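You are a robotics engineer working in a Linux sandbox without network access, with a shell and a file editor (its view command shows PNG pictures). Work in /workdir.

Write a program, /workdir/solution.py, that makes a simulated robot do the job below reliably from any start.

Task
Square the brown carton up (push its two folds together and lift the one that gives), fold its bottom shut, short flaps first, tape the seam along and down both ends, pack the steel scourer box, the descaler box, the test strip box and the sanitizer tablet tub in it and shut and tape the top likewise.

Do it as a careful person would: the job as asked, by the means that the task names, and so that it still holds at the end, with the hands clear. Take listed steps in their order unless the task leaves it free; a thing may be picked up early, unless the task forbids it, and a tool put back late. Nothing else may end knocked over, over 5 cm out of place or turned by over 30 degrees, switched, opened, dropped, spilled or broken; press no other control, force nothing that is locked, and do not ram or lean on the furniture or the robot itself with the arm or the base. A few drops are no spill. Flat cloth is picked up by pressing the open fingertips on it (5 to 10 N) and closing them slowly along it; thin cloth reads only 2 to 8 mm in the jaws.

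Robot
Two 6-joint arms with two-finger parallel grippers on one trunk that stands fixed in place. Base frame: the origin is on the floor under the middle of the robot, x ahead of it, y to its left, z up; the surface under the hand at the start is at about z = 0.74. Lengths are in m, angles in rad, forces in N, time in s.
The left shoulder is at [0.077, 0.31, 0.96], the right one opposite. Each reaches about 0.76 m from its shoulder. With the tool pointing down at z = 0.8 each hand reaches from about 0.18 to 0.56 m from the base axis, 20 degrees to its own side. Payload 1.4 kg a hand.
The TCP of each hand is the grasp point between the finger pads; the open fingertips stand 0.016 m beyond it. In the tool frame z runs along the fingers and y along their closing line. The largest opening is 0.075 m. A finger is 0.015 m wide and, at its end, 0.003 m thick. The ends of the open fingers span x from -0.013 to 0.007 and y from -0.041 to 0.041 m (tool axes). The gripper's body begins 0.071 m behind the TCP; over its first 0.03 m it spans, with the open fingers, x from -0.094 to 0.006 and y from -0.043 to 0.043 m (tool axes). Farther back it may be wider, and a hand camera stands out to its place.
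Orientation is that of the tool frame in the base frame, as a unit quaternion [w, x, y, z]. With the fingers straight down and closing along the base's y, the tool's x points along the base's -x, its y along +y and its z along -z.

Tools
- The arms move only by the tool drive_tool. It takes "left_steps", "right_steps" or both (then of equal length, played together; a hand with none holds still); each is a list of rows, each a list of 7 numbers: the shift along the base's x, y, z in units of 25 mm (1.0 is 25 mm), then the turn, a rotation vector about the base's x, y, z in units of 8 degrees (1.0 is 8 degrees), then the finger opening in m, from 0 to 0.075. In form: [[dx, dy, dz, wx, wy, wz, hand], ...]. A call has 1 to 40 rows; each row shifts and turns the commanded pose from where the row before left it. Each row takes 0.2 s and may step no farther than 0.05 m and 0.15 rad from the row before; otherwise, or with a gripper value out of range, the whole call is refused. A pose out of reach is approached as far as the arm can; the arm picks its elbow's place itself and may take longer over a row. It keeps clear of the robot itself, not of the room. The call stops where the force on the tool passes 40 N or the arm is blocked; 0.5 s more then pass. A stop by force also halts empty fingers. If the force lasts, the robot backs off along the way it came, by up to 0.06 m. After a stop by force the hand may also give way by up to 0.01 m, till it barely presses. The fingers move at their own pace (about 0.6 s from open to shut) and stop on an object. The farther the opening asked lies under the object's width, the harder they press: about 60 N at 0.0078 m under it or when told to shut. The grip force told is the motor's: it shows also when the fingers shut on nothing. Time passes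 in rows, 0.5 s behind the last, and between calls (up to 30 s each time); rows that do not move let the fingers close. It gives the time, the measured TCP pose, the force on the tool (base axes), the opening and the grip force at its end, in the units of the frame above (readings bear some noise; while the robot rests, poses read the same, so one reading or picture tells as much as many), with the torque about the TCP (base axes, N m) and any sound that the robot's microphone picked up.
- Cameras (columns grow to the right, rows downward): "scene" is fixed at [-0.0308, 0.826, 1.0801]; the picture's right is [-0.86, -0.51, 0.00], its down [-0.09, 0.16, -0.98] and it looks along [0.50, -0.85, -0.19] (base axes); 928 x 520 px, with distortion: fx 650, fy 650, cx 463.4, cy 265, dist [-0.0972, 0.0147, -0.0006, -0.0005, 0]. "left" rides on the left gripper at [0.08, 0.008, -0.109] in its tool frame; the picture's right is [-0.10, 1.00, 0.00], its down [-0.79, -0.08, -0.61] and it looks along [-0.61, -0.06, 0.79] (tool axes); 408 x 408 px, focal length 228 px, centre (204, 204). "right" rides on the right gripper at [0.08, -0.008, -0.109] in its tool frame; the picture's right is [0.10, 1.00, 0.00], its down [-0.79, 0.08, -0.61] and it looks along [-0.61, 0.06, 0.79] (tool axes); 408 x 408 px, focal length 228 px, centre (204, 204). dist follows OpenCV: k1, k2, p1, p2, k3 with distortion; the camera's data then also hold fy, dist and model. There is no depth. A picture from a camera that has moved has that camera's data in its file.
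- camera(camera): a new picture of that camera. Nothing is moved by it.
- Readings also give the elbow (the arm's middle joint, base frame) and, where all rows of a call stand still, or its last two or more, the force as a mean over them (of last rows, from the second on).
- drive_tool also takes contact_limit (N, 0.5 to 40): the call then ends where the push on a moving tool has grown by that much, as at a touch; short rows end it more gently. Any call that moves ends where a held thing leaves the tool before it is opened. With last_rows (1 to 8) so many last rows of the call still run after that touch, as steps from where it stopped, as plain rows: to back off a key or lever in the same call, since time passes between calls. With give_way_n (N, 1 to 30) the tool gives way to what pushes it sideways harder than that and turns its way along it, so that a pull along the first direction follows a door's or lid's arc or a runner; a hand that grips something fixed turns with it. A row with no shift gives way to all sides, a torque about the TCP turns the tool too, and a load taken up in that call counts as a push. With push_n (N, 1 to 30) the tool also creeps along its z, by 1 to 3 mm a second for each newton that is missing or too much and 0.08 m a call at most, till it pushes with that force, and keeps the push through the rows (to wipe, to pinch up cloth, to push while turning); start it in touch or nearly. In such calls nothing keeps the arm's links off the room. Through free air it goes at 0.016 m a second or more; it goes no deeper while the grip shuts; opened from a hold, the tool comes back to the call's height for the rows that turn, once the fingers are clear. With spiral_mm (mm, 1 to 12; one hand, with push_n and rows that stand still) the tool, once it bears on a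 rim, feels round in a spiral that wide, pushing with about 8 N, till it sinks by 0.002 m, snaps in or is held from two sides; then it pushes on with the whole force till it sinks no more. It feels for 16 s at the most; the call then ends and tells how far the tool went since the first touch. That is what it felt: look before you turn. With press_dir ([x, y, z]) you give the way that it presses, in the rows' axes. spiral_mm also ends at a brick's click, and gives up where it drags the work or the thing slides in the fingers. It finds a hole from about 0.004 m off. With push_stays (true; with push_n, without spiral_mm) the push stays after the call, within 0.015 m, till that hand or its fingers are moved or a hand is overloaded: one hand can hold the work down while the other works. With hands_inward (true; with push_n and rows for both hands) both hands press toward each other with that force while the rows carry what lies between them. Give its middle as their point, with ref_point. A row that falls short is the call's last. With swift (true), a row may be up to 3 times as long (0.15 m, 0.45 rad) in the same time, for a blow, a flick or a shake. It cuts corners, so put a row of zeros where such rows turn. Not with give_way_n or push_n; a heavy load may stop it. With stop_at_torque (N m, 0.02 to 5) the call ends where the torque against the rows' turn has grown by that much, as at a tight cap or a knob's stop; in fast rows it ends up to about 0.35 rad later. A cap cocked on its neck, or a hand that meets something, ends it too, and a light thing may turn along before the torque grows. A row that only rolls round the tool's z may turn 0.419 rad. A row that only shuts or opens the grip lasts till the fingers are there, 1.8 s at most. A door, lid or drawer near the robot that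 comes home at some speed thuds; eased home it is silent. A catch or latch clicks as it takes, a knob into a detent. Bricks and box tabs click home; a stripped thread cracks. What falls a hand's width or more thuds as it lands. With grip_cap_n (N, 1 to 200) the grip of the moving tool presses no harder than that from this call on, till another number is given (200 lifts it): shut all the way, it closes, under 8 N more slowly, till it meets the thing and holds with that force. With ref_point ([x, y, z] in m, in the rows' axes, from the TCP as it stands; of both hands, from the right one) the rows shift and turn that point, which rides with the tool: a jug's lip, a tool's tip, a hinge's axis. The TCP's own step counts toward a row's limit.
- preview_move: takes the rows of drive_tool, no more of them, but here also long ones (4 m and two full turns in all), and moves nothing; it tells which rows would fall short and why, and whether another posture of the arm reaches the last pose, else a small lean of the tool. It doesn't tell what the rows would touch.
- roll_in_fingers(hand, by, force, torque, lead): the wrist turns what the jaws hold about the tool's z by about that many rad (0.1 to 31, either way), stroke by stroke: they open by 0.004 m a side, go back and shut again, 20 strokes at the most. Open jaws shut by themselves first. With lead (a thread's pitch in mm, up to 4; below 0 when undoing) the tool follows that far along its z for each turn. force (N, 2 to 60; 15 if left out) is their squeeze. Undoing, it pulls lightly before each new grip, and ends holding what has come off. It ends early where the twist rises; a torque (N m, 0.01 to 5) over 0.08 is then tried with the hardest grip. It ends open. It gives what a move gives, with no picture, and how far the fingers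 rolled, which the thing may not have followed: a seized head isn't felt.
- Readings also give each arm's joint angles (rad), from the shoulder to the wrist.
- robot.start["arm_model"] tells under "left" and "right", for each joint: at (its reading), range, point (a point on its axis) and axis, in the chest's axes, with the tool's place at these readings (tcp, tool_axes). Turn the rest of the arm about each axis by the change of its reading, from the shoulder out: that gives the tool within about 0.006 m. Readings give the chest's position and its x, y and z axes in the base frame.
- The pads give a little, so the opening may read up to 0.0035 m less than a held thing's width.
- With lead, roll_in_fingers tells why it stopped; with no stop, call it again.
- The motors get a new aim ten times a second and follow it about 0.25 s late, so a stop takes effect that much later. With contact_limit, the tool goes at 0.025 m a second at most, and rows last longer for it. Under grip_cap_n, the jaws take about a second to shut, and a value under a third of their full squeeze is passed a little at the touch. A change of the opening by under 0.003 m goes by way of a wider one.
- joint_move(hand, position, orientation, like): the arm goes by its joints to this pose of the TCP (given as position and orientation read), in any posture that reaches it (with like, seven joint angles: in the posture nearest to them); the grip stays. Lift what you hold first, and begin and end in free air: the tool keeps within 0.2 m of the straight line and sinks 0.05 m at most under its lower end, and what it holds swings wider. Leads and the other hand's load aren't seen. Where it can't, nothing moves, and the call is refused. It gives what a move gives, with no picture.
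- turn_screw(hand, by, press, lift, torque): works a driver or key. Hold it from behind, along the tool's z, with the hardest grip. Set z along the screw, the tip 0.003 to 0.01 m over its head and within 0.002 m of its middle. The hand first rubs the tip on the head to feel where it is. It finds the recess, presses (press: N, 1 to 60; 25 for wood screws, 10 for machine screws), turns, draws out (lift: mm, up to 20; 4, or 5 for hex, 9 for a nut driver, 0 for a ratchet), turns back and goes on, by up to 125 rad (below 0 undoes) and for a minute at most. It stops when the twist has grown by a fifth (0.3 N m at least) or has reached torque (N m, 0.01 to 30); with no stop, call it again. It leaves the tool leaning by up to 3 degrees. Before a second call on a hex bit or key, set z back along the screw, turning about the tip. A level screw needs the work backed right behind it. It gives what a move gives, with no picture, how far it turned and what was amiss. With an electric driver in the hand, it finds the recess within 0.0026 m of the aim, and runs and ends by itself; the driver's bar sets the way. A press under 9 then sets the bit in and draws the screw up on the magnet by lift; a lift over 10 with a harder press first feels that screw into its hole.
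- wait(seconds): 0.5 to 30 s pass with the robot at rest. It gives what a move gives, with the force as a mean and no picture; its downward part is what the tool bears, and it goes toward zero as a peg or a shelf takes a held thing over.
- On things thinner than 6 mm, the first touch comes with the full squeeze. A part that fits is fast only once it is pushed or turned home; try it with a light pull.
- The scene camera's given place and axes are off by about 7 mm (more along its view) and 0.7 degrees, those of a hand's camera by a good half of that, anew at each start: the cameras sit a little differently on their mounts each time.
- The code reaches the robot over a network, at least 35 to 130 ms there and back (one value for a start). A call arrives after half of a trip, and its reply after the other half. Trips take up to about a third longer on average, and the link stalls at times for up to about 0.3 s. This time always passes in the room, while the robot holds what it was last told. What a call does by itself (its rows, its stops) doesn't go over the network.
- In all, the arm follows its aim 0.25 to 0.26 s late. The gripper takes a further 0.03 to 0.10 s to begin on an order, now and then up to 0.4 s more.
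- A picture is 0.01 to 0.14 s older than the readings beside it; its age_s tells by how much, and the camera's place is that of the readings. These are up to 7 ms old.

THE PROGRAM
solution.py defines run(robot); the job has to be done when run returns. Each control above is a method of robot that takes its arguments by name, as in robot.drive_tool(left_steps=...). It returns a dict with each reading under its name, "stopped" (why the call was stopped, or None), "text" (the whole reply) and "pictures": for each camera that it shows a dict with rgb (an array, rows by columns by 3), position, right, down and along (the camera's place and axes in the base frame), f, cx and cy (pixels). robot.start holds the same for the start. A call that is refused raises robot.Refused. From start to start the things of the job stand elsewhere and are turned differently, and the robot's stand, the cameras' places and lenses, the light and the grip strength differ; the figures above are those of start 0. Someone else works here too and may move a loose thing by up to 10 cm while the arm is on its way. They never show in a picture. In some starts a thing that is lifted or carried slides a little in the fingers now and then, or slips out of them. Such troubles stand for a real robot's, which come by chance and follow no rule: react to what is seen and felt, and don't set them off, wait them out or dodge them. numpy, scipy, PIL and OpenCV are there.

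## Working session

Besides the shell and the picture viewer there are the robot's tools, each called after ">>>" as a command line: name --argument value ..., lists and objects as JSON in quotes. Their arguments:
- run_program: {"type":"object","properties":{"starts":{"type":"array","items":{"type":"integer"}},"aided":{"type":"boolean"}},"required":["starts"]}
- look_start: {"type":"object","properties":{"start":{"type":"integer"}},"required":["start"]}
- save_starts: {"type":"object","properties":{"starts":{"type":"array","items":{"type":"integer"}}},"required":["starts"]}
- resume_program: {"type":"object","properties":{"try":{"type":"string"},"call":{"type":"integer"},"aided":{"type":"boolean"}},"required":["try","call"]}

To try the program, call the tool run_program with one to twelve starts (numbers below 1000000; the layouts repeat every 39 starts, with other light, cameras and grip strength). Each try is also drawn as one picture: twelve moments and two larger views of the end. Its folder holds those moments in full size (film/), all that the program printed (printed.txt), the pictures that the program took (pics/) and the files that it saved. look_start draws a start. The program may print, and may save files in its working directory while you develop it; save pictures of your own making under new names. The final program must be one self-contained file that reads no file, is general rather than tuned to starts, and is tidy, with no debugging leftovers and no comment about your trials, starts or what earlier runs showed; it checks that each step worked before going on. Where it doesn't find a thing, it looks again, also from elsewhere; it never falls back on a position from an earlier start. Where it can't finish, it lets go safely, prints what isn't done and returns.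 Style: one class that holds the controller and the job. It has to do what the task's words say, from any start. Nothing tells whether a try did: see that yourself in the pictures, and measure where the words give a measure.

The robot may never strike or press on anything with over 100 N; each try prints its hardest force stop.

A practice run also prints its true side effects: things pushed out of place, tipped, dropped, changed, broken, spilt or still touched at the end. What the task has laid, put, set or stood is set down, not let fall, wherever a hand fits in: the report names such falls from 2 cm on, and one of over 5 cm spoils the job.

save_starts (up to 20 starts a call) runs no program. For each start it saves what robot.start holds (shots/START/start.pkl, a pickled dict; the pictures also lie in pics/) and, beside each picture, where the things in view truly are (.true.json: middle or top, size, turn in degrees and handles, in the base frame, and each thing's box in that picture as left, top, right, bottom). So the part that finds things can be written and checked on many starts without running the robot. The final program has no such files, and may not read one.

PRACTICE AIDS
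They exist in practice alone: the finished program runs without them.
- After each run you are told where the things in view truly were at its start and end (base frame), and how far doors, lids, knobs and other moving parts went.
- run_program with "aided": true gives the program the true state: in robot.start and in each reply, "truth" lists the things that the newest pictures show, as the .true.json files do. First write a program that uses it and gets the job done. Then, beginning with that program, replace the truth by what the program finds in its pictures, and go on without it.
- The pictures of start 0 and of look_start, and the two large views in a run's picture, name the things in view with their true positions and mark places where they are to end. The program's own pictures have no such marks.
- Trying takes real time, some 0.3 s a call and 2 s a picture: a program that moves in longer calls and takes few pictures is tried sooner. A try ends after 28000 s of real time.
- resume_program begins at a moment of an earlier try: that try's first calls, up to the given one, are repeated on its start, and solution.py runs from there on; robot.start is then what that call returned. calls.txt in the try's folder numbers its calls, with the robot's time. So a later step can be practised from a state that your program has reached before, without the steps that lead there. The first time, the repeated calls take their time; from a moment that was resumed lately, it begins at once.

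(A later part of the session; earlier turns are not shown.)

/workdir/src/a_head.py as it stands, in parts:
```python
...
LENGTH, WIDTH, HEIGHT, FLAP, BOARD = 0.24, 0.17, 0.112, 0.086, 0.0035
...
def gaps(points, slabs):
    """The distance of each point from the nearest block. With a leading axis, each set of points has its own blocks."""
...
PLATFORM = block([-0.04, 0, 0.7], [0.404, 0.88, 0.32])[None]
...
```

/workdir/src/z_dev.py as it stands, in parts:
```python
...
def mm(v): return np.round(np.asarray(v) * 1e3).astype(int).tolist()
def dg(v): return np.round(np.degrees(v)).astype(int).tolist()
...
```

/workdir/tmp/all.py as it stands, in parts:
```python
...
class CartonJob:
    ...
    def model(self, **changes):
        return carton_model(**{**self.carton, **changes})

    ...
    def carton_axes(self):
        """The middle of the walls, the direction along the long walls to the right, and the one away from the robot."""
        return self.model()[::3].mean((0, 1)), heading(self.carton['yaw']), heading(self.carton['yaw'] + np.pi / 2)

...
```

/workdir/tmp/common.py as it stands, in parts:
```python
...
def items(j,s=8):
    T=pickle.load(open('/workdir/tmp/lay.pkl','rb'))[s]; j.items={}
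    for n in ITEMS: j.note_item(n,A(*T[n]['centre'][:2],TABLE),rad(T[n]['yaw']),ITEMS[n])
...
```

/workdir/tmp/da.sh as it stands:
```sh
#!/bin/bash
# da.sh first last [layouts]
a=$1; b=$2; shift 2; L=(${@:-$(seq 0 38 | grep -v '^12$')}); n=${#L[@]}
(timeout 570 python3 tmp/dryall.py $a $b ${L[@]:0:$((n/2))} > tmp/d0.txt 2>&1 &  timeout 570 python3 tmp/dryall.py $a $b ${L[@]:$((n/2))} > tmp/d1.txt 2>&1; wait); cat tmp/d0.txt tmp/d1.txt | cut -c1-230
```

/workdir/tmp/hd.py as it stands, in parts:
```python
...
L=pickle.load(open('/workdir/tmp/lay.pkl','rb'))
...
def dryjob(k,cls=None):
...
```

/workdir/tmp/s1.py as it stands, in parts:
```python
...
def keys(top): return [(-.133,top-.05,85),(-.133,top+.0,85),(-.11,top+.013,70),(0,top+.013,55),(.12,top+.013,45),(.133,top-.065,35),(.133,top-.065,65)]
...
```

```bash
cd /workdir; cat tmp/dryall.py; cat src/b_ctl.py
```

```text
exec(open('/workdir/tmp/hd.py').read())
# dryall.py first last layouts...
first,last=map(int,sys.argv[1:3]); ks=list(map(int,sys.argv[3:]))
if len(ks)==1: LOG=sys.stdout
def shows_tape(views,points,across): return np.ones(len(points),bool)
class D(Dev):
    def look_at(s,*a,**k):
        try: return Dev.look_at(s,*a,**k)
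        except Failed: print('(no look',k,end=') '); raise
    def attempt(s,step,*a): step(*a); return True
    def draw_nearer(s,name):
        Dev.draw_nearer(s,name); print('(draw',name[:4],end=') ')
        p,yaw,sz=s.items[name]; o=s.outward('left',p); rel=(yaw-np.arctan2(o[1],o[0])+np.pi/2)%np.pi-np.pi/2; s.note_item(name,p-.03*o,yaw-np.sign(rel)*rad(35),sz)
for k in ks:
    j=dryjob(k,D); t=time.time(); j.worst={}; print(k,end=' ')
    try:
        if first>2:
            j.chain(1,2); j.squared=True; x,y,yaw=j.work_spot(); j.note_carton(x=x,y=y,yaw=yaw,corner=np.pi/2,roll=-np.pi if first<7 else -2*np.pi,bottom=pairs(0,0) if first<5 else pairs(90,90))
            if first==6: j.note_carton(roll=-np.pi)
            if first>7: j.unpacked=[]; [j.obstacles.pop(n) for n in ITEMS]
        if os.environ.get('OFF'): j.note_carton(x=j.carton['x']+.055,y=j.carton['y']+.02,yaw=j.carton['yaw']+.1)
        j.chain(first,last); out='ok'
    except Failed as e: out=f'FAIL {j.stage}: {e} '+str([f.name for f in traceback.extract_tb(e.__traceback__)][2:])
    print(out,'spot',mm([j.carton['x'],j.carton['y']]),dg(j.carton['yaw']),'%.0fs sim %.0f'%(time.time()-t,j.robot.t),*[f'| {n} {w:.1f} {y}' for n,(w,y) in j.worst.items() if w>.7],flush=True)
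class CartonJob:
    """Controller of both arms, perception and the steps of the job."""

    def __init__(self, robot):
        self.robot = robot
        self.reply = robot.start
        self.errors = {h: np.zeros(15) for h in SIDE}
        self.first_joints = {h: self.read_joints(h) for h in SIDE}
        self.opening = {h: OPEN for h in SIDE}
        self.payload = {h: (0.0, np.zeros(3)) for h in SIDE}
        self.held = {h: np.zeros((0, 4)) for h in SIDE}
        self.obstacles = {'table': [block([0.5, 0, TABLE - 0.1], [3, 3, 0.2])], 'platform': PLATFORM}
        self.carton, self.items, self.unpacked, self.squared = {}, {}, list(ITEMS), False
        self.rips, self.notch_height, self.aside = 0, 0.013, 0
        self.edge = self.gun = self.gun_home = self.gun_stand = self.grasp = None
        self.command, self.aim, self.lag, self.wrench = {}, {}, {}, {}
        for hand in SIDE:
            self.take_command(hand)

    # ------------------------------------------------------------------ arm control

    def read_joints(self, hand):
        q, s = self.reply[hand + '_joint angles'], -SIDE[hand]
        return np.array([s * q[0], q[1], q[3], q[4], -s * (q[5] - np.pi / 2), s * q[6]])

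    def place(self, hand, joints, at=(0, 0, 0), errors=None):
        """Where the tool point `at` truly is at these motor angles, and the tool's orientation."""
        errors = self.errors[hand] if errors is None else errors
        p, R, _ = forward(hand, joints + errors[:6])
        return p + R @ at + errors[6:9], R

    def pose(self, hand, at=(0, 0, 0)):
        return self.place(hand, self.read_joints(hand), at)

    def aimed(self, hand, at=(0, 0, 0)):
        return self.place(hand, self.aim[hand], at)

    def take_command(self, hand):
        """Take the pose in which the hand stands as the robot's command."""
        w, x, y, z = self.reply[hand + '_orientation']
        self.command[hand] = np.array(self.reply[hand + '_position']), Rotation.from_quat([x, y, z, w]).as_matrix()
        self.aim[hand] = self.read_joints(hand)
        self.lag[hand], self.wrench[hand] = np.zeros(6), np.zeros(6)

    def stay(self, hand):
        """After a move that was cut short, tell the robot anew to hold the hand where it is."""
        self.take_command(hand)
        with contextlib.suppress(self.robot.Refused):
            self.reply = self.robot.joint_move(hand=hand, position=self.reply[hand + '_position'], orientation=self.reply[hand + '_orientation'],
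                                               like=self.reply[hand + '_joint angles'])

    def solve(self, hand, p, R, at=(0, 0, 0)):
        """Motor angles that put the tool point `at` at this pose, or just short of it, and their distance from the limits."""
        a = inverse(hand, np.asarray(p) - R @ at - self.errors[hand][6:9], R) - self.errors[hand][:6]
        a += np.clip(LOW[2] + 0.1 - a[2], 0, 0.5) * np.array([0, -0.5, 1, -0.5, 0, 0])
        return a, min((a - LOW).min(), (HIGH - a).min())

    def move(self, step=0.03, rows=1, **paths):
        """Drive one or both hands through waypoints, both in time with each other.

        A waypoint is a dict with any of p (place of the tool point `at`), R, w (opening) and F (force
        to exert there), or with q for motor angles; what is left out stays as it is.
        """
        paths = {h: path if isinstance(path, list) else [path] for h, path in paths.items()}
        now = {h: (self.aim[h], self.opening[h], self.wrench[h]) for h in paths}
        samples = {h: [] for h in paths}
        for k in range(max(map(len, paths.values()))):
            legs = {h: self.leg(h, now[h], path[k] if k < len(path) else {}, step) for h, path in paths.items()}
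            count = max(rows, *(n for n, _ in legs.values()))
            for h, (_, along) in legs.items():
                samples[h] += [along((i + 1) / count) for i in range(count)]
                now[h] = samples[h][-1]
        self.play(samples)

    def leg(self, hand, start, to, step):
        """The number of rows that one leg of a path needs, and its state as a function of progress."""
        a0, opening, wrench0 = start
        at = np.asarray(to.get('at', (0, 0, 0)), float)
        p0, R0 = self.place(hand, a0, at)
        p1, R1 = np.asarray(to.get('p', p0), float), to.get('R', R0)
        spin = turn_vector(R1 @ R0.T)
        wrench1 = wrench0
        if 'F' in to:
            wrench1 = np.r_[to['F'], np.cross(R1 @ at, to['F'])]
        if 'q' in to:
            need = np.abs((to['q'] - a0) * [1.3, 1.3, 1.3, 1, 1, 0.8]).max() / min(0.1, 3 * step)
        else:
            need = max(np.linalg.norm(p1 - p0) / step, np.linalg.norm(spin) / min(0.1, 5 * step))

        def along(f):
            if 'q' in to:
                a = a0 + f * (to['q'] - a0)
            else:
                a, margin = self.solve(hand, p0 + f * (p1 - p0), turn(f * spin) @ R0, at)
                if margin < -0.03:
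                    raise Failed(f'the {hand} arm cannot reach {np.round(p1, 3)}')
            return a, float(to.get('w', opening)), wrench0 + f * (wrench1 - wrench0)

        return int(np.ceil(need + np.linalg.norm(wrench1[:3] - wrench0[:3]) / 2.5 - 1e-6)), along

    def play(self, samples):
        """Send the samples as rows. The command leads by what friction, payload and pressing take."""
        rows = {h: [] for h in samples}
        for step in zip(*samples.values()):
            targets = {}
            for hand, (a, opening, wrench) in zip(samples, step):
                change = a - self.aim[hand]
                wanted = np.sign(change) * friction(a) - self.lag[hand]
                self.lag[hand] += np.clip(wanted, -3 * np.abs(change), 3 * np.abs(change))
                self.aim[hand], self.opening[hand], self.wrench[hand] = a, opening, wrench
                weight, centre = self.payload[hand]
                torque = jacobian(hand, a, np.zeros(3)).T @ wrench + jacobian(hand, a, centre)[2] * weight
                lead = self.lag[hand] + torque / STIFFNESS
                lead /= max(1, np.linalg.norm(forward(hand, a + lead)[0] - forward(hand, a)[0]) / 0.085)
                p, R, _ = forward(hand, np.clip(a + lead, LOW + 0.01, HIGH - 0.01))
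                targets[hand] = p - self.command[hand][0], turn_vector(R @ self.command[hand][1].T)
                self.command[hand] = p, R
            parts = int(max(max(np.linalg.norm(d) / 0.049, np.linalg.norm(t) / 0.148) for d, t in targets.values())) + 1
            for hand, (d, t) in targets.items():
                rows[hand] += [[*(d / parts / 0.025).tolist(), *(t / parts / rad(8)).tolist(), self.opening[hand]]] * parts
        for k in range(0, max(map(len, rows.values())), 40):
            self.reply = self.robot.drive_tool(**{h + '_steps': r[k:k + 40] for h, r in rows.items()})
            self.rips += len(re.findall(r'\brip\b', self.reply['text']))
            if self.reply['stopped'] or 'out of reach' in self.reply['text']:
                why = self.reply['stopped'] or 'out of reach'
                for hand in SIDE:
                    self.stay(hand)
                raise Failed(f'a move was stopped ({why})')

    def settle(self, *hands, within=0.001, tries=5):
        """Take out what friction leaves of the position error of hands that touch nothing."""
        for _ in range(tries):
            off = [h for h in hands if np.linalg.norm(self.pose(h, TIP)[0] - self.aimed(h, TIP)[0]) > within]
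            if not off:
                break
            for hand in off:
                error = self.aim[hand] - self.read_joints(hand)
                way = np.sign(error)
                lag = way * np.maximum(way * (self.lag[hand] + error), 0.75 * friction(self.aim[hand]))
                self.lag[hand] = np.where(np.abs(error) * LEVER > within / 2, np.clip(lag, -0.08, 0.08), self.lag[hand])
            self.move(**{hand: {} for hand in off})

    def follow(self, paths, first=0, last=None, step=0.015):
        self.move(step, **{hand: path[first:last] for hand, path in paths.items()})

    def persist(self, paths, k, step):
        """Go on to waypoint k, and take that up again if a jolt stops it."""
        for _ in range(2):
            with contextlib.suppress(Failed):
                return self.follow(paths, k, k + 1, step)
        self.follow(paths, k, k + 1, step)

    def push(self, paths, first=0, last=None, within=0.005, most=4):
        """Follow waypoints against a resistance along their `way`, harder or softer where a hand trails or leads; tells whether they got through."""
        extra = dict.fromkeys(paths, 0.0)
        for ways in list(zip(*paths.values()))[first:last]:
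            for _ in range(3):
                self.move(0.012, **{h: dict(to, F=to['F'] + extra[h] * to['way']) for h, to in zip(paths, ways)})
                behind = {h: (to['p'] - self.pose(h, to['at'])[0]) @ to['way'] for h, to in zip(paths, ways)}
                for hand, to in zip(paths, ways):
                    give = to['way'] @ jacobian(hand, self.aim[hand], to['at'])[:3]
                    extra[hand] = np.clip(extra[hand] + 0.7 * behind[hand] / (give / STIFFNESS @ give), -most / 2, most)
                if max(behind.values()) < within:
                    break
            if max(behind.values()) > 3 * within:
                return False
        return True

    def grips(self, hand):
        return self.reply[hand + '_width'] > self.opening[hand] + 0.0012

    def unload(self, hand):
        self.payload[hand], self.held[hand] = (0.0, np.zeros(3)), np.zeros((0, 4))

    def withdraw(self):
        """Note what has slipped out, ease off, and raise the hands from whatever they touch."""
        for hand in SIDE:
            if not self.grips(hand):
                self.unload(hand)
        if self.grasp and 'gun' not in self.obstacles and not len(self.held['right']):
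            point, R = self.grasp
            p, tool = self.pose('right', -R.T @ point)
            self.note_gun(np.r_[p[:2], np.arctan2(*(tool @ R[0])[1::-1])])
        with contextlib.suppress(Failed):
            self.move(**{hand: dict(F=np.zeros(3)) for hand in SIDE})
        for hand in SIDE:
            self.stay(hand)
            p, R = self.aimed(hand)
            if p[2] < TABLE + 0.24:
                a, margin = self.solve(hand, p + 0.09 * UP - 0.015 * R[:, 2], R)
                with contextlib.suppress(Failed):
                    self.move(0.015, **{hand: dict(q=a if margin > 0 else self.aim[hand] - [0, 0.22, 0, 0, 0, 0])})
```

```bash
cd /workdir; cat tmp/hd.py | head -60; timeout 300 python3 tmp/dryall.py 1 4 13 2>&1 | tail -20 | cut -c1-200; grep -n "MAST\|PLATFORM =\|WORK_SPOT\|^TOOL_BALLS\|^def arm_balls" -A1 src/a_head.py | head -60
```

```text
import os; os.environ["OPENBLAS_NUM_THREADS"]="1"
import sys,glob
RESUME=None; OFFLINE=True
exec(compile(''.join(open(f).read() for f in sorted(glob.glob('/workdir/src/[a-z]_*.py'))),'/workdir/tmp/all.py','exec')); open('/workdir/tmp/all.py','w').write(''.join(open(f).read() for f in sorted(glob.glob('/workdir/src/[a-z]_*.py'))))
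class R0: start=pickle.load(open('/workdir/shots/8/start.pkl','rb'))
L=pickle.load(open('/workdir/tmp/lay.pkl','rb'))
def parked(j):
    for h in SIDE: j.aim[h]=rad([25*SIDE[h],0,78,72,0,0])
def gripped():
    f=sys._getframe()
    while f:
        if f.f_code.co_name=='take_gun': return .022
        if 'size' in f.f_locals and f.f_code.co_name=='carry_item': return f.f_locals['size'][1]
        f=f.f_back
    return 0.
class Fake:
    Refused=RuntimeError; time=0
    def __init__(s,k=8): s.start=pickle.load(open(f'/workdir/shots/{k}/start.pkl','rb'))
    def state(s):
        o=dict(s.start,stopped=None,text='t:',t=s.time); J=s.J
        for h,sd in SIDE.items():
            a=J.aim[h]; g=-sd; o[h+'_joint angles']=[g*a[0],a[1],0,a[2],a[3],np.pi/2-g*a[4],g*a[5]]; o[h+'_width']=max(J.opening[h],gripped())
        return o
    def drive_tool(s,**k): s.time+=.6+.2*max(len(v) for n,v in k.items() if 'steps' in n); return s.state()
    def wait(s,seconds): s.time+=seconds; return s.state()
    def joint_move(s,**k): return s.state()
    def camera(s,camera): return s.start
def dryjob(k,cls=None):
    r=Fake(k); j=r.J=(cls or Dev)(Spy(r,0)); j.dry=True; T=L[k]; parked(j); j.reply=r.state()
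    for h in SIDE: j.command[h]=forward(h,j.aim[h])[:2]
    x,y=T['m'][:2]; j.note_carton(x=x,y=y,yaw=rad(T['yaw']),roll=-np.pi/2,corner=rad(2),bottom=np.zeros(4),top=np.zeros(4))
    for n in ITEMS: j.note_item(n,A(*T[n]['centre'][:2],TABLE),rad(T[n]['yaw']),ITEMS[n])
    g=T.get('red tape gun',{}); j.note_gun(A(*g['centre'][:2],rad(g['yaw'])) if 'centre' in g else A(x+.04,y-.28,0))
    t=T.get('blue tea towel',{}); j.edge=max(.162,t['centre'][0]-.192 if 'centre' in t else x-.2); j.obstacles['leaflet']=leaflet(max(x+.25,.575),y-.03,-np.pi/2)
    return j
13 == 1 laying the tape gun ready
CK 2 9 t=17
== 2 squaring the carton up
   9 plan plan_squaring 0.00552 -0.03 -0.321 7.87 -30.9 -3.95 8.42 -39.4 0 5 0 5 | 0.03 0.4s 
   16 found [-2, 6, 3] [-2, 8, -3] h [747, 0]
   18 span [0]
CK 3 31 t=71
== 3 turning its bottom up
   32 plan stand_up -0.0097 58 25 | 1.49 0.5s l posts [0, 43] 1.5; l platform [1, 18] 1.0
FAIL turning its bottom up: there is no room for the arms ['roll_to', 'attempt', 'stand_up', 'planned'] spot [353, -185] -74 2s sim 74 | stand_up 1.5 l posts [0, 43] 1.5; l platform [1, 18] 1.0
40:TOOL_BALLS = np.r_[FINGER_BALLS, FINGER_BALLS * [1, -1, 1, 1], HAND_BALLS]
41-
--
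57:WORK_SPOT = np.array([0.39, -0.2, -1.3])
58-
--
169:def arm_balls(hand, joints, openings, held):
170-    """Balls that cover an arm in each of several postures: their centres, their radii and the gap that each should keep."""
--
286:PLATFORM = block([-0.04, 0, 0.7], [0.404, 0.88, 0.32])[None]
287:MAST = np.array([(-0.04, 0, z) for z in np.arange(0.88, 1.3, 0.04)])
288-
```

```bash
cd /workdir; sed -n 1,215p src/a_head.py
```

```text
import contextlib
import functools
import itertools
import re

import cv2
import numpy as np
from scipy.ndimage import binary_fill_holes, map_coordinates
from scipy.optimize import least_squares
from scipy.spatial.transform import Rotation

SIDE = {'left': 1, 'right': -1}
TABLE = 0.74
UP = np.array([0, 0, 1.0])
DOWN = np.diag([-1.0, 1, -1])
CORNERS = np.array(list(itertools.product((0, 1.0), repeat=3)))

# Arm: link frames, joint limits, joint stiffness (N m / rad) and the lag that friction causes (rad).
FLANGE = np.array([[0, 0, 1], [0, 1, 0], [-1, 0, 0.0]])
WRIST_TO_TCP = np.array([0.044, 0, 0.1663])
LOW = np.array([-2.5, -1.536, 0.3, -1.536, -1.536, -2.059])
HIGH = np.array([2.5, 2.059, 3.054, 1.536, 1.536, 2.059])
LEVER = np.array([0.45, 0.45, 0.35, 0.25, 0.18, 0.06])
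STIFFNESS = np.array([80, 80, 80, 10, 10, 10.0])
LAG = np.radians([0.22, 0.1, 0.62, 0.8, 0.8, 0.72])
OPEN = 0.075
TIP = np.array([0.005, 0, 0.016])
OUTER_TIP = TIP - [0, OPEN / 2, 0]
CAMERA = np.array([0.08, 0, -0.109])

# Views of the flat carton that tell most about each arm's errors: distance, dip, swing and roll.
SURVEY = {'right': ((0.44, 55, -40, 40), (0.34, 40, -50, -60), (0.34, 70, -10, 50), (0.38, 45, 30, 80), (0.42, 40, 45, 10)),
          'left': ((0.44, 45, -20, -80), (0.42, 40, 25, -70), (0.26, 45, 20, 30), (0.42, 40, -40, 30), (0.44, 55, -55, 40))}

# Balls (x, y, z, radius) that cover one finger, from its pad outward, and the rest of the hand.
FINGER_BALLS = np.array([(-3, 2, 11, 5), (-3, 3, 0, 7), (-5, 6, -18, 11), (-25, 5, -18, 9), (-7, 8, -38, 14), (-30, 8, -38, 14), (-50, 6, -40, 10),
                         (-8, 11, -60, 15), (-35, 11, -60, 15), (-62, 10, -58, 13), (-85, 10, -60, 11)]) / 1000
HAND_BALLS = np.array([*itertools.product((-77, -44, -11), (-27, 0, 27), [-85], [19]), (-44, 0, -115, 33), (-44, 0, -145, 33),
                       (-44, 0, -180, 34), (15, 0, -125, 10), (40, 0, -125, 10), (62, 0, -125, 10), (87, 0, -120, 21)]) / 1000
TOOL_BALLS = np.r_[FINGER_BALLS, FINGER_BALLS * [1, -1, 1, 1], HAND_BALLS]

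# Outlines of the open fingertips in the right hand's picture (px), and the points that they start from.
TIP_OUTLINES = (np.array([(-21, 25), (-3, 0), (0, 0), (2, 2), (3, 12), (1, 27)], float),
                np.array([(-7, 27), (-7, 11), (-3.5, 1.5), (-1, 0), (2, 0.5), (16, 25)], float))
TIP_POINTS = np.array([[0.0068, -0.0385, 0.0145], [0.0066, 0.0397, 0.0145]])
HAND_OUTLINE = np.array([(142, 165), (110, 195), (45, 243), (2, 300), (60, 408), (340, 408), (385, 298), (272, 176),
                         (252, 180), (252, 300), (205, 300), (195, 272), (143, 268), (151, 185)], float)

# Views of the squared carton, tried in turn, of its inside and of its right end.
CARTON_VIEWS = (dict(left=(0.45, 42, -25, -70), right=(0.41, 40, 0, 0)), dict(left=(0.45, 50, -10, 0), right=(0.36, 48, 25, -20)))
INSIDE_VIEW, END_VIEW = (0.33, 88, 0, 0), (0.25, 45, 60, 0)

# Carton: inner length and width, height of the long walls, flap length, board thickness.
LENGTH, WIDTH, HEIGHT, FLAP, BOARD = 0.24, 0.17, 0.112, 0.086, 0.0035
END, FLANK = LENGTH / 2 + BOARD, WIDTH / 2 + BOARD

WORK_SPOT = np.array([0.39, -0.2, -1.3])

# Things to pack: their size, and their place in the carton, along and across it. The short flaps pass over the low ones.
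ITEMS = {'steel scourer box': (0.095, 0.055, 0.045), 'descaler box': (0.09, 0.05, 0.036), 'test strip box': (0.075, 0.04, 0.026),
         'sanitizer tablet tub': (0.05, 0.05, 0.045)}
BERTHS = dict(zip(ITEMS, ((0, 0.031), (-0.074, -0.036), (0.081, -0.038), (0.0075, -0.035))))

# Hue (degrees), saturation, and how strictly other hues are left out.
COLOURS = {'card': (35, 0.36, 0.8), 'gun': (2, 0.8, 1.6), 'floor': (15, 0.4, 2.5),
           **dict(zip(ITEMS, ((218, 0.45, 1), (134, 0.25, 0.7), (49, 0.75, 1.5), (-10, 0.6, 1.6))))}

# Tape gun, in its own axes: x from the handle to the nose, z up as it lies.
GUN_HEIGHT, GUN_WEIGHT, GUN_MIDDLE, HANDLE_WIDTH = 0.029, 4.5, np.array([0.02, 0, 0]), 0.022
ROLL, ROLLER, ROLLER_RADIUS = np.array([0.0376, 0.0077, 0]), np.array([0.1405, -0.05, 0]), 0.013
GUN_BALLS = np.array([(-138, -17, 0, 18), (-105, -17, 0, 18), (-70, -17, 0, 18), (-35, -17, 0, 18), (105, -35, 0, 28),
                      *[(37 + 32 * np.cos(a), 7.5 + 32 * np.sin(a), 0, 29) for a in np.arange(6) * np.pi / 3],
                      (140, -50, 15, 14), (140, -50, -15, 14), (127, -25, 15, 14), (127, -25, -15, 14)]) / 1000


def turn(vector):
    return Rotation.from_rotvec(np.asarray(vector, float)).as_matrix()


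def turn_vector(matrix):
    return Rotation.from_matrix(matrix).as_rotvec()


def axis_turn(axis, angle):
    R = np.zeros(np.shape(angle) + (3, 3))
    i, k = (axis + 1) % 3, (axis + 2) % 3
    R[..., axis, axis] = 1
    R[..., i, i] = R[..., k, k] = np.cos(angle)
    R[..., k, i] = np.sin(angle)
    R[..., i, k] = -R[..., k, i]
    return R


rx, ry, rz = (functools.partial(axis_turn, axis) for axis in range(3))


def rad(degrees):
    return np.radians(degrees)


def unit(v):
    return np.asarray(v, float) / np.linalg.norm(v)


def heading(a):
    return np.array([np.cos(a), np.sin(a), 0])


def frame(z, x):
    """The orientation with this z axis whose x axis is nearest to the given one."""
    z = unit(z)
    x = unit(x - z * (z @ x))
    return np.c_[x, np.cross(z, x), z]


def other(hand):
    return 'left' if hand == 'right' else 'right'


def arm_base(hand):
    return np.array([0.06, 0.3 * SIDE[hand], 0.96])


def forward(hand, joints):
    """TCP position, tool orientation and the shoulder, elbow and two wrist points, for one or many sets of joint angles."""
    a = joints.T
    swung = rz(a[0])
    upper, fore, last = (swung @ ry(angle) for angle in (a[1], a[1] + a[2] - np.pi / 2, a[1] + a[2] + a[3] - np.pi / 2))
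    shoulder = arm_base(hand) + 0.02 * swung[..., 0]
    elbow = shoulder + 0.264 * upper[..., 2]
    pitch = elbow + fore @ [0.245, 0, 0.06]
    wrist = pitch + 0.074 * last[..., 0]
    R = last @ rz(a[4]) @ rx(a[5]) @ FLANGE
    return wrist + R @ WRIST_TO_TCP, R, (shoulder, elbow, pitch, wrist, fore[..., 2], last[..., 2])


def inverse(hand, p, R):
    """Joint angles for one or many TCP poses. If a pose is too far away, the elbow bends backward."""
    x, y, z = (p - R @ WRIST_TO_TCP - arm_base(hand)).T
    yaw = np.arctan2(y, x)
    M = np.moveaxis(rz(-yaw) @ R @ FLANGE.T, (-2, -1), (0, 1))
    pitch = np.arctan2(-M[2, 0], M[0, 0])
    pitch += 2 * np.pi * (pitch < -np.pi / 2)
    r, z = np.hypot(x, y) - 0.02 - 0.074 * np.cos(pitch), z + 0.074 * np.sin(pitch)
    upper, fore = 0.264, np.hypot(0.245, 0.06)
    c = (r * r + z * z - upper ** 2 - fore ** 2) / (2 * upper * fore)
    bend = np.arccos(np.clip(c, -1, 1)) - 3 * np.maximum(c - 1, 0)
    shoulder = np.arctan2(r, z) - np.arctan2(fore * np.sin(bend), upper + fore * np.cos(bend))
    elbow = bend + np.arctan2(0.06, 0.245)
    return np.array([yaw, shoulder, elbow, pitch - shoulder - elbow + np.pi / 2,
                     np.arcsin(np.clip(M[1, 0], -1, 1)), np.arctan2(-M[1, 2], M[1, 1])]).T


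def jacobian(hand, a, at):
    """Velocity and turn rate of the tool point `at` for each joint."""
    p, R, (shoulder, elbow, pitch, wrist, _, swing) = forward(hand, a)
    side = rz(a[0])[:, 1]
    axes = np.array([UP, side, side, side, swing, R[:, 2]])
    pivots = np.array([arm_base(hand), shoulder, elbow, pitch, wrist, wrist])
    return np.c_[np.cross(axes, p + R @ at - pivots), axes].T


def friction(a):
    """How far each joint lags behind its command. The shoulder's friction grows with its load."""
    reach = 0.264 * np.sin(a[1]) + 0.252 * np.sin(a[1] + a[2] - 0.24)
    return LAG + [0, rad(2.6) * abs(reach), 0, 0, 0, 0]


def arm_balls(hand, joints, openings, held):
    """Balls that cover an arm in each of several postures: their centres, their radii and the gap that each should keep."""
    p, R, (shoulder, elbow, pitch, wrist, fore, swing) = forward(hand, joints)
    tool = np.r_[TOOL_BALLS, held]
    spread = np.r_[np.repeat([0.5, -0.5], len(FINGER_BALLS)), np.zeros(len(HAND_BALLS) + len(held))]
    centres = p[:, None] + (tool[:, :3] + np.outer(openings, spread)[..., None] * [0, 1, 0]) @ R.transpose(0, 2, 1)
    links = [shoulder + f * (elbow - shoulder) for f in (0.5, 0.75, 1)] + [wrist + 0.04 * swing]
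    links += [pitch + f * (elbow + 0.06 * fore - pitch) for f in np.linspace(0, 1, 6)]
    keep = np.r_[np.clip(-0.25 * TOOL_BALLS[:, 2] - 0.002, -0.005, 0.015), np.full(len(held), -0.012), np.full(len(links), 0.02)]
    return np.concatenate([centres, np.stack(links, 1)], 1), np.r_[tool[:, 3], np.full(len(links), 0.04)], keep


def distances(points, others):
    """From each point to each of the others, in each of several postures."""
    squares = (points ** 2).sum(-1)[..., None] + (others ** 2).sum(-1)[..., None, :] - 2 * points @ others.swapaxes(-1, -2)
    return np.sqrt(np.abs(squares))


def gaps(points, slabs):
    """The distance of each point from the nearest block. With a leading axis, each set of points has its own blocks."""
    edges = slabs[..., [4, 2, 1], :] - slabs[..., :1, :]
    size = np.linalg.norm(edges, axis=-1, keepdims=True)
    axes = edges / size
    middle = axes @ (slabs[..., 0, :] + slabs[..., 7, :])[..., None] / 2
    along = axes.reshape(*axes.shape[:-3], -1, 3) @ points.swapaxes(-1, -2)
    beyond = np.abs(along.reshape(*along.shape[:-2], -1, 3, along.shape[-1]) - middle) - size / 2
    return (np.sqrt((np.maximum(beyond, 0) ** 2).sum(-2)) + np.minimum(beyond.max(-2), 0)).min(-2)


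def block(centre, size, axes=np.eye(3)):
    edges = (axes * size).T
    return slab(centre - edges.sum(0) / 2, *edges)


def slab(corner, a, b, c):
    """The eight corners of the block that three edges span."""
    return corner + CORNERS @ np.array([a, b, c])


def drum(centre, radius, height):
    return np.array([centre + radius * heading(a) + z * UP for a in np.arange(16) * np.pi / 8 for z in (-height / 2, height / 2)])


def carton_slabs(corner, bottom, top):
    """Walls and flaps about the carton's middle: x along the long walls, z from bottom to top.

    `corner` is the angle between the walls, `bottom` and `top` how far the four flaps are folded in.
```

```bash
cd /workdir; tmp/da.sh 1 4 2>&1 | cut -c1-200
```

```text
0 ok spot [399, -200] -74 2s sim 95
1 FAIL turning its bottom up: there is no room for the arms ['roll_to', 'attempt', 'stand_up', 'planned'] spot [347, -127] -77 2s sim 79 | stand_up 1.7 l posts [0, 33] 1.7; l platform [1, 18] 1.0
2 ok spot [390, -200] -74 3s sim 95
3 ok spot [390, -200] -74 7s sim 96 | plan_squaring 1.0 l things [2, 4] 1.0; l platform [1, 37] 0.5 | stand_up 0.9 l platform [1, 15] 0.9; l things [2, 13] 0.8
4 FAIL turning its bottom up: there is no room for the arms ['roll_to', 'attempt', 'stand_up', 'planned'] spot [349, -147] -75 7s sim 76 | plan_squaring 1.7 l platform [1, 37] 1.7; l things [1, 6] 1.2
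5 ok spot [396, -181] -78 3s sim 95
6 ok spot [390, -200] -74 2s sim 96
7 ok spot [390, -200] -74 3s sim 97
8 ok spot [390, -200] -74 2s sim 95
9 ok spot [390, -200] -74 2s sim 95
10 ok spot [390, -200] -74 4s sim 94
11 ok spot [399, -200] -74 2s sim 98
13 FAIL turning its bottom up: there is no room for the arms ['roll_to', 'attempt', 'stand_up', 'planned'] spot [353, -185] -74 2s sim 74 | stand_up 1.5 l posts [0, 43] 1.5; l platform [1, 18] 1.0
14 ok spot [382, -216] -74 2s sim 100
15 ok spot [390, -200] -74 2s sim 97
16 ok spot [413, -226] -74 2s sim 94
17 ok spot [390, -200] -74 3s sim 103 | stand_up 0.9 l platform [1, 15] 0.9; l things [2, 13] 0.7
18 ok spot [390, -200] -74 3s sim 96
19 ok spot [390, -200] -74 3s sim 97
20 ok spot [390, -200] -74 4s sim 92
21 ok spot [390, -200] -74 2s sim 97
22 FAIL turning its bottom up: there is no room for the arms ['roll_to', 'attempt', 'stand_up', 'planned'] spot [347, -73] -77 9s sim 87 | stand_up 1.1 l platform [1, 15] 1.1; l things [2, 13] 0.8
23 ok spot [390, -200] -74 5s sim 97 | travel 0.8 l posts [11, 33] 0.8; l platform [11, 15] 0.2 | stand_up 0.8 l things [2, 13] 0.8; l platform [1, 18] 0.8
24 ok spot [390, -200] -74 3s sim 100
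25 ok spot [386, -195] -75 3s sim 107 | stand_up 0.9 l platform [1, 15] 0.9; l things [2, 13] 0.6
26 ok spot [390, -200] -74 2s sim 95
27 ok spot [377, -202] -73 2s sim 95
28 ok spot [390, -200] -74 2s sim 96
29 ok spot [399, -200] -74 5s sim 92
30 FAIL turning its bottom up: there is no room for the arms ['roll_to', 'attempt', 'stand_up', 'planned'] spot [352, -80] -74 2s sim 79 | stand_up 1.5 l posts [0, 41] 1.5; l platform [1, 15] 1.1
31 FAIL turning its bottom up: there is no room for the arms ['roll_to', 'attempt', 'stand_up', 'planned'] spot [354, -111] -71 3s sim 81 | stand_up 1.7 l posts [0, 33] 1.7; l platform [1, 18] 0.9
32 FAIL turning its bottom up: there is no room for the arms ['roll_to', 'attempt', 'stand_up', 'planned'] spot [360, -157] -65 2s sim 76 | stand_up 1.6 l posts [0, 44] 1.6; l things [2, 13] 0.8
33 ok spot [390, -200] -74 2s sim 95
34 ok spot [381, -243] -75 3s sim 95
35 FAIL turning its bottom up: there is no room for the arms ['roll_to', 'attempt', 'stand_up', 'planned'] spot [328, -109] -88 2s sim 84 | stand_up 1.0 l platform [1, 13] 1.0; l things [2, 13] 0.7
36 ok spot [390, -200] -74 7s sim 94 | plan_squaring 1.2 l things [12, 37] 1.2; l platform [0, 37] 0.8
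37 ok spot [390, -200] -74 2s sim 97
38 ok spot [390, -200] -74 3s sim 96
```

```bash
cd /workdir; cat > tmp/s9.py <<'E'
exec(open('/workdir/tmp/hd.py').read())
for k in range(39):
    if k==12: continue
    j=dryjob(k); m,u,v=j.carton_axes(); sq=m-WIDTH/2*u
    old=max(0, PLATFORM[..., 0].max() + 0.02 - j.model()[..., 0].min())
    M=j.model(); pts=np.concatenate([M.reshape(-1,3)]+[(M[:,a]*f+M[:,b]*(1-f)) for a,b in ((0,4),(0,2),(2,6),(4,6),(1,5),(1,3),(3,7),(5,7)) for f in np.linspace(.1,.9,9)])
    room={}
    for n,s in j.obstacles.items():
        if n in ('table','platform','carton','gun'): continue
        g=[gaps(pts+[d,0,0],np.array(s)).min() for d in np.arange(0,.15,.005)]
        room[n[:4]]=5*next((i for i,x in enumerate(g) if x<.004),30)
    print(k,'flat',mm(m[:2]),dg(j.carton['yaw']),'sq',mm(sq[:2]),'old',mm(old),'to385',mm(max(0,.385-sq[0])),'room',{n:r for n,r in room.items() if r<150},'edge',mm(j.edge))
E
python3 tmp/s9.py; grep -n "def leaflet" -A8 src/a_head.py
```

```text
0 flat [491, -199] -90 sq [491, -114] old 0 to385 0 room {'leaf': 105} edge 290
1 flat [366, -210] -77 sq [347, -127] old 0 to385 38 room {'leaf': 65} edge 190
2 flat [364, -254] -89 sq [363, -169] old 0 to385 22 room {'leaf': 105} edge 162
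3 flat [340, -250] -90 sq [340, -165] old 0 to385 45 room {'leaf': 105} edge 162
4 flat [349, -229] -75 sq [327, -147] old 22 to385 58 room {'leaf': 60} edge 190
5 flat [462, -67] -111 sq [493, 12] old 0 to385 0 room {'leaf': 40} edge 290
6 flat [498, -263] -101 sq [514, -180] old 0 to385 0 room {'leaf': 70} edge 240
7 flat [470, -150] -73 sq [445, -68] old 0 to385 0 room {'desc': 0, 'sani': 95, 'leaf': 55} edge 240
8 flat [390, -250] -90 sq [390, -165] old 0 to385 0 room {'leaf': 105} edge 190
9 flat [474, -207] -93 sq [479, -122] old 0 to385 0 room {'desc': 115, 'leaf': 95} edge 240
10 flat [396, -260] -77 sq [377, -177] old 0 to385 8 room {'leaf': 65} edge 190
11 flat [473, -152] -95 sq [481, -67] old 0 to385 0 room {'leaf': 90} edge 290
13 flat [376, -267] -74 sq [353, -185] old 0 to385 32 room {'leaf': 60} edge 240
14 flat [308, -282] -112 sq [339, -203] old 82 to385 46 room {'leaf': 55} edge 162
15 flat [404, -161] -78 sq [386, -78] old 0 to385 0 room {'leaf': 70} edge 240
16 flat [479, -170] -83 sq [469, -86] old 0 to385 0 room {'leaf': 85} edge 190
17 flat [340, -200] -90 sq [340, -115] old 0 to385 45 room {'leaf': 105} edge 162
18 flat [440, -200] -90 sq [440, -115] old 0 to385 0 room {'leaf': 105} edge 240
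19 flat [439, -150] -70 sq [410, -70] old 0 to385 0 room {'leaf': 50} edge 239
20 flat [495, -207] -123 sq [541, -135] old 0 to385 0 room {'desc': 20, 'leaf': 20} edge 240
21 flat [431, -148] -76 sq [411, -66] old 0 to385 0 room {'leaf': 65} edge 231
22 flat [289, -156] -77 sq [270, -73] old 77 to385 115 room {'leaf': 105} edge 162
23 flat [380, -219] -79 sq [364, -135] old 0 to385 21 room {'leaf': 75} edge 240
24 flat [371, -145] -88 sq [368, -60] old 0 to385 17 room {'leaf': 100} edge 190
25 flat [320, -87] -81 sq [306, -3] old 34 to385 79 room {'leaf': 85} edge 190
26 flat [390, -250] -90 sq [390, -165] old 0 to385 0 room {'leaf': 105} edge 190
27 flat [440, -300] -90 sq [440, -215] old 0 to385 0 room {'test': 25, 'leaf': 105} edge 240
28 flat [358, -210] -111 sq [389, -131] old 29 to385 0 room {'leaf': 40} edge 190
29 flat [499, -219] -124 sq [546, -149] old 0 to385 0 room {'leaf': 15} edge 290
30 flat [375, -162] -74 sq [352, -80] old 0 to385 33 room {'desc': 25, 'leaf': 60} edge 190
31 flat [367, -191] -71 sq [339, -111] old 15 to385 46 room {'leaf': 50} edge 162
32 flat [362, -234] -65 sq [326, -157] old 34 to385 59 room {'desc': 85, 'leaf': 35} edge 190
33 flat [390, -250] -90 sq [390, -165] old 0 to385 0 room {'desc': 90, 'leaf': 105} edge 190
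34 flat [440, -300] -90 sq [440, -215] old 0 to385 0 room {'leaf': 105} edge 240
35 flat [302, -194] -88 sq [299, -109] old 29 to385 86 room {'sani': 110, 'leaf': 125} edge 162
36 flat [394, -233] -77 sq [375, -150] old 0 to385 10 room {'sani': 85, 'leaf': 65} edge 240
37 flat [442, -97] -66 sq [408, -20] old 0 to385 0 room {'sani': 40, 'leaf': 40} edge 242
38 flat [457, -250] -96 sq [466, -165] old 0 to385 0 room {'leaf': 85} edge 190
269:def leaflet(x, y, yaw):
270-    """The leaning sheet, from the middle of its foot."""
271-    axes = rz(yaw) @ rx(rad(64))
272-    return [block([x, y, TABLE] + 0.148 * axes[:, 1], (0.425, 0.296, 0.003), axes)]
273-
274-
275-def pointing(way, dip, swing=0, roll=0):
276-    """A tool along this level direction, dipped, swung about the vertical and rolled, all in degrees."""
277-    return rz(np.arctan2(way[1], way[0]) + rad(swing)) @ ry(rad(dip)) @ FLANGE @ rz(rad(roll))
```

```bash
cd /workdir; cat > tmp/s9b.py <<'E'
exec(open('/workdir/tmp/hd.py').read())
print(L[1].keys())
for k in (1,3,4,13,14,17,22,25,30,31,32,35):
    print(k,mm(L[k]['m'][:2]),L[k]['yaw'],{n:(mm(t['centre']),t.get('yaw')) for n,t in L[k].items() if isinstance(t,dict) and 'centre' in t and ('leaf' in n or 'instr' in n or 'sheet' in n or 'card' in n)})
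E
python3 tmp/s9b.py; cat src/c_see.py
```

```text
dict_keys(['brown carton', 'steel scourer box', 'brown carton inside', 'descaler box', 'test strip box', 'sanitizer tablet tub', 'brown carton left wall', 'brown carton left bottom flap', 'blue tea towel', 'brown carton front bottom flap', 'brown carton left top flap', 'brown carton front top flap', 'brown carton back wall', 'brown carton back bottom flap', 'brown carton back top flap', 'red tape gun', 'm', 'yaw'])
1 [366, -210] -77.0 {}
3 [340, -250] -90.0 {}
4 [349, -229] -75.0 {}
13 [376, -267] -74.0 {'carton leaflet': ([737, -195, 873], -82.0)}
14 [308, -282] -112.0 {}
17 [340, -200] -90.0 {'carton leaflet': ([719, -195, 873], -90.0)}
22 [289, -156] -77.0 {}
25 [320, -87] -81.0 {}
30 [375, -162] -74.0 {}
31 [367, -191] -71.0 {'carton leaflet': ([669, -182, 873], -80.0)}
32 [362, -234] -65.0 {}
35 [302, -194] -88.0 {}

    # ------------------------------------------------------------------ cameras and calibration

    def look(self, hand):
        """A picture of a hand's camera, with its colours balanced on the grey gripper."""
        view = dict(self.robot.camera(camera=hand)['pictures'][hand], hand=hand, joints=self.read_joints(hand), open=self.opening[hand] == OPEN)
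        p, R, _ = forward(hand, view['joints'])
        view['mount'] = R.T @ (view['position'] - p), R.T @ np.c_[view['right'], view['down'], view['along']]
        view['other arm'] = self.balls(other(hand), self.read_joints(other(hand))[None], [self.opening[other(hand)]])
        return self.placed(view)

    def placed(self, view):
        """The view with the camera's place in the room, and with a mask of what the robot itself hides."""
        grey = np.median(view['rgb'][310:400, 120:290], (0, 1)) + 1
        rgb = view['rgb'] / (grey / grey[1]) ** 0.6
        view['chroma'] = rgb @ np.exp(2j * np.pi / 3 * np.arange(3)) / (rgb.mean(2) + 25)
        view['eye'] = position, axes = self.eye(view)
        hand = np.int32(HAND_OUTLINE if view['hand'] == 'right' else HAND_OUTLINE * [-1, 1] + [407, 0])
        hidden = cv2.fillPoly(np.zeros(view['rgb'].shape[:2], np.uint8), [hand if view['open'] else cv2.convexHull(hand)], 1)
        (_, right, _), (front, left, top) = PLATFORM[0, [0, 7]]
        x, y, _ = np.moveaxis(on_plane(view, np.dstack(np.indices(hidden.shape)[::-1]), top), 2, 0)
        hidden[(x < front + 0.01) & (y > right) & (y < left)] = 1
        (centres,), radii, _ = view['other arm']
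        for pixel, radius, depth in zip(project(view, centres), radii, (centres - position) @ axes[:, 2]):
            if depth > 0.1:
                cv2.circle(hidden, np.int32(pixel).tolist(), int(view['f'] * radius / depth), 1, -1)
        view['hidden'] = cv2.dilate(hidden, np.ones((9, 9), np.uint8))
        return view

    def look_at(self, target, **angles):
        """Bring cameras to about this distance, dip, swing and roll, with the target in the free part of their pictures."""
        def plan(*x):
            return {hand: [dict(p=target, R=pointing(self.outward(hand, target), *lean) @ ry(rad(15)), w=OPEN, spare=0.04,
                                at=CAMERA + distance * ry(rad(-15))[:, 2])] for hand, (distance, *lean) in zip(angles, np.reshape(x, (-1, 4)))}

        paths = self.planned(plan, np.ravel([*angles.values()]), [0.04, 10, 12, 25] * len(angles))
        self.travel(**{hand: path[0] for hand, path in paths.items()})
        return [self.look(hand) for hand in angles]

    def mounted(self, view, errors):
        place, axes = view['mount']
        return place + axes @ errors[9:12], axes @ turn(errors[12:15])

    def eye(self, view, errors=None):
        errors = self.errors[view['hand']] if errors is None else errors
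        p, R = self.place(view['hand'], view['joints'], errors=errors)
        place, axes = self.mounted(view, errors)
        return p + R @ place, R @ axes

    def sight_flat(self, view, flat):
        """The camera's pose as the flat carton's outline gives it, if the carton lies at `flat`, with the weight of that."""
        position, axes = view['eye']
        pieces = flat_carton(*flat)

        def scene(x):
            return pieces, [(position + x[:3], turn(x[3:]) @ axes)]

        x, spread, in_view, matched = fit_outline([view], 'card', scene, np.zeros(6), np.repeat([0.012, 0.05], 3), (14, 8, 4, 3))
        if matched < max(35, 0.6 * in_view):
            return None
        spread = spread / 2 + np.diag(np.repeat([0.0007, 0.002], 3) ** 2)
        return view, flat, scene(x)[1][0], np.linalg.cholesky(np.linalg.inv(spread)).T

    def adjust(self, sightings, fingertips, flat):
        """Fit both arms' errors and the flat carton's pose to all sightings of it and of the fingertips."""
        leeway = np.r_[np.tile(np.r_[[0.012] * 3, [0.04] * 3, [0.03] * 3, 0.004, 0.004, 0.006, [0.007] * 3], 2), 0.1, 0.1, 0.3]
        prior = np.r_[np.zeros(30), flat]

        def misfit(x):
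            errors, parts = dict(zip(SIDE, x[:30].reshape(2, 15))), []
            for view, then, (position, axes), weight in sightings:
                back = rz(then[2] - x[32])
                p, R = self.eye(view, errors[view['hand']])
                p = back @ (p - [x[30], x[31], 0]) + [then[0], then[1], 0]
                parts.append(weight @ np.r_[p - position, turn_vector(back @ R @ axes.T)])
            for view, pixels in fingertips:
                points = TIP_POINTS * [1, -SIDE[view['hand']], 1]
                parts.append((project(view, points, self.mounted(view, errors[view['hand']])) - pixels).ravel() / 0.8)
            for hand, joints in self.first_joints.items():
                parts.append((self.place(hand, joints, errors=errors[hand])[0] - forward(hand, joints)[0]) / [0.004, 0.004, 0.003])
            return np.concatenate([*parts, (x - prior) / leeway])

        fit = least_squares(misfit, np.r_[self.errors['left'], self.errors['right'], flat], x_scale=leeway, loss='soft_l1', f_scale=2)
        self.errors = dict(zip(SIDE, fit.x[:30].reshape(2, 15)))
        return fit.x[30:], np.linalg.norm(fit.fun[:6 * len(sightings)].reshape(-1, 6), axis=1)

    def calibrate(self, views, flat):
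        """Find the arms' errors from these views of the flat carton, and tell where it lies."""
        fingertips = [(view, pixels) for view in views if (pixels := find_fingertips(view)) is not None]
        guesses = [search([view], 'card', flat_carton, flat, 0.06, 0.01, flat[2] + rad(np.arange(-12, 13, 4)))[1] for view in views]
        for _ in range(2):
            sightings = [sighting for sighting in map(self.sight_flat, views, guesses) if sighting]
            while True:
                if min(sum(view['hand'] == hand for view, *_ in sightings) for hand in SIDE) < 3:
                    raise Failed('the flat carton cannot be made out')
                flat, misfits = self.adjust(sightings, fingertips, flat)
                if misfits.max() < 9:
                    break
                del sightings[misfits.argmax()]
            views, guesses = [self.placed(view) for view in views], [flat] * len(views)
        return flat

    # ------------------------------------------------------------------ finding things

    def survey(self):
        """Calibrate both arms on the flat carton, and find the table's edge, the leaflet, the gun and the items."""
        self.obstacles['unseen'] = [block([0.5, 0, TABLE], [1, 2, 0.12])]
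        self.park(*SIDE)
        flat, views = WORK_SPOT, []
        for hand, angles in SURVEY.items():
            for angle in angles:
                views += self.look_at(np.r_[flat[:2], TABLE], **{hand: angle})
                if len(views) in (1, len(angles)):
                    _, flat = search(views, 'card', flat_carton, WORK_SPOT + 0.04, 0.24, 0.02, rad(np.arange(-135, -35, 6)))
            if hand == 'right':
                self.park(hand)
        x, y, yaw = self.calibrate(views, flat)
        self.note_carton(x=x, y=y, yaw=yaw, roll=-np.pi / 2, corner=rad(2), bottom=np.zeros(4), top=np.zeros(4))
        self.make_out_table(views)
        self.find_gun(np.array([x + 0.05, y - 0.27, 0]), views[:len(SURVEY['right'])])
        self.find_items(ITEMS, views)
        self.park('left')
        del self.obstacles['unseen']

    def make_out_table(self, views):
        """Find where the floor shows in front of the table, and the white leaflet behind the carton."""
        grid = np.stack(np.meshgrid(np.arange(0.15, 0.55, 0.005), np.arange(-0.35, 0.1, 0.01), [TABLE], indexing='ij'), -1)[:, :, 0]
        ending = np.zeros(len(grid) - 3)
        for view in views:
            pixels, shown = in_sight(view, grid)
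            floor = sample(tint(view, 'floor'), pixels) > 0.6
            ending += (floor[:-3] & ~floor[3:] & shown[:-3] & shown[3:]).sum(1)
            card = view['rgb'][(tint(view, 'card') > 0.6) & (view['hidden'] == 0)]
            view['paper'] = np.clip((view['rgb'].min(2) / np.median(card.mean(1)) - 1.2) / 0.35, 0, 1.2) if len(card) else 0.0 * view['hidden']
        self.edge = grid[ending.argmax() + 2, 0, 0] if ending.max() > 20 else PLATFORM[..., 0].max()
        _, guess = search(views, 'paper', leaflet, np.array([0.68, self.carton['y']]), 0.15, 0.015, rad(np.arange(-115, -64, 5)))
        self.obstacles['leaflet'] = leaflet(*fit_shape(views, 'paper', leaflet, guess, (0.02, 0.02, 0.1))[0])

    def make_out_gun(self, views, near):
        """Note the gun if these views show it about there; tells whether they do."""
        _, guess = search(views, 'gun', gun_reds, near, 0.14, 0.01, near[2] + rad(np.arange(-36, 37, 6)))
        pose, matched, share = fit_shape(views, 'gun', gun_reds, guess, (0.02, 0.02, 0.2))
        found = matched >= 40 and share > 0.5 and any(in_sight(view, gun_reds(*pose)[1])[1].mean() > 0.3 for view in views)
        if found:
            self.note_gun(pose)
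        return found

    def find_gun(self, near, views=()):
        """Find the gun about there, from more and more places if need be."""
        if views and self.make_out_gun(views, near):
            return
        for angle, turned in (((0.36, 65, 0, -70), 0), ((0.36, 65, 0, 70), 70), ((0.42, 50, 0, 0), -70)):
            with contextlib.suppress(Failed):
                views = self.look_at(np.r_[near[:2], TABLE], right=angle)
                if self.make_out_gun(views, near) or self.make_out_gun(views, near + [0, 0, rad(turned)]):
                    return
        raise Failed('the tape gun cannot be found')

    def make_out_item(self, views, name, beyond=0):
        """Note the item where these views show it best, if that is `beyond` its noted place; tells whether they show it."""
        length, width, height = ITEMS[name]
        noted, finds = self.items.get(name), []
        lying = [((length, width, height), 1)] + [((length, height, width), 0.7)] * (length > width and noted is not None)
        for view in views:
            for p, pixel in patches(view, name):
                moved = np.linalg.norm((p - noted[0])[:2]) if noted else np.inf
                if gaps(p[None], gun_slabs(*self.gun)) < 0.03 or beyond and moved > 0.15:
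                    continue
                for size, trust in lying:
                    shape = functools.partial(item_pieces, size)
                    _, guess = search([view], name, shape, p, 0.03, 0.005, rad(np.arange(0, 180 if length > width else 1, 15)))
                    pose, matched, share = fit_shape([view], name, shape, guess, (0.02, 0.02, 0.3), np.array([5, 3, 2]) * max(1, 0.001 / pixel), sway=1)
                    whole = in_sight(view, shape(*pose)[0])[1].mean()
                    if matched >= 8 and share > 0.65 and whole > (0.45 if moved < 0.04 else 0.8):
                        finds.append((trust * whole * share ** 2 / pixel / (1 + (moved > 0.15)), pose, size))
        if finds:
            _, (x, y, yaw), size = max(finds, key=lambda find: find[0])
            if not beyond or np.linalg.norm(noted[0][:2] - [x, y]) > beyond:
                self.note_item(name, np.array([x, y, TABLE]), yaw, size)
        return bool(finds)

    def find_items(self, names, views=()):
        """Find these items, from more and more places if need be."""
        missing = [name for name in names if not self.make_out_item(views, name)]
        beside = self.carton_axes()[0][1] + 0.28
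        for hand, x, y, angle in (('left', 0.54, beside, (0.36, 60, 0, -70)), ('left', 0.28, beside, (0.33, 75, -10, 0)),
                                  ('left', 0.45, beside + 0.1, (0.42, 65, 0, 40)), ('right', 0.45, beside - 0.3, (0.42, 60, 0, 0))):
            if missing:
                with contextlib.suppress(Failed):
                    self.park(other(hand))
                    views = self.look_at(np.array([x, y, TABLE]), **{hand: angle})
                    seen = [name for name in self.unpacked if self.make_out_item(views, name, beyond=0.02 * (name not in missing))]
                    missing = [name for name in missing if name not in seen]
        if missing:
            raise Failed(f'the {missing[0]} cannot be found')

    def make_out_carton(self, views, otherwise):
        """Note the carton's pose and folds as these views show them; tells whether they do.

        `otherwise` holds the ways in which it may differ from what is believed of it.
        """
        fits, limp = [], self.squared and self.carton['bottom'][1] < rad(45)
        for changes in ({}, *otherwise, *[dict(corner=rad(angle)) for angle in (65, 78, 102) if limp]):
            state = {**self.carton, **changes}
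            for start in (state, search_carton(views, state)):
                fitted, score, _ = fit_carton(views, start, (16, 8, 4))
                fits.append((score - 200 * bool(changes), fitted))
        state, _, share = fit_carton(views, max(fits, key=lambda fit: fit[0])[1], (8, 5, 3), sway=1)
        self.info = 0, round(share, 2)
        if share < 0.6:
            return False
        self.note_carton(**state)
        return True

    def foldings(self, long, short):
        """The ways in which the long and the short upper flaps may stand at these angles."""
        return [{upper_end(self.carton): rad(angles)} for angles in itertools.product(long, short, long, short)]

    def find_carton(self, *otherwise):
        """Look at the carton with each free hand, and at what else shows."""
        hands, views = [hand for hand in SIDE if not len(self.held[hand])], []
        for angles in CARTON_VIEWS:
            with contextlib.suppress(Failed):
                views += self.look_at(self.model().mean((0, 1)), **{hand: angles[hand] for hand in hands})
                if self.make_out_carton(views, otherwise):
                    for name in self.unpacked:
                        self.make_out_item(views, name, beyond=0.03)
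                    return views
        raise Failed('the carton cannot be made out')

    def find_tape(self):
        """Look at the shut carton; tells which places of its seam are taped, from right to left. Without tape the flaps stand ajar."""
        views = self.find_carton(*self.foldings([52, 90], [90]))
        top, way = self.seam()
        taped = shows_tape(views, top + np.outer(np.linspace(-0.095, 0.095, 11), way), np.cross(UP, way))
        self.note_carton(**{upper_end(self.carton): pairs(90 if taped.sum() > 2 else 52, 90)})
        return taped

    def find_packed(self):
        """Look into the carton from above, and strike off the items that are in it."""
        middle, u, v = self.carton_axes()
        view, = self.look_at(np.r_[middle[:2], TABLE + 0.03], right=INSIDE_VIEW)
        for name in self.unpacked[:]:
            if any((np.abs((p - middle) @ np.c_[u, v]) < [END, FLANK]).all() for p, _ in patches(view, name)):
                self.unpacked.remove(name)
                self.obstacles.pop(name, None)
```

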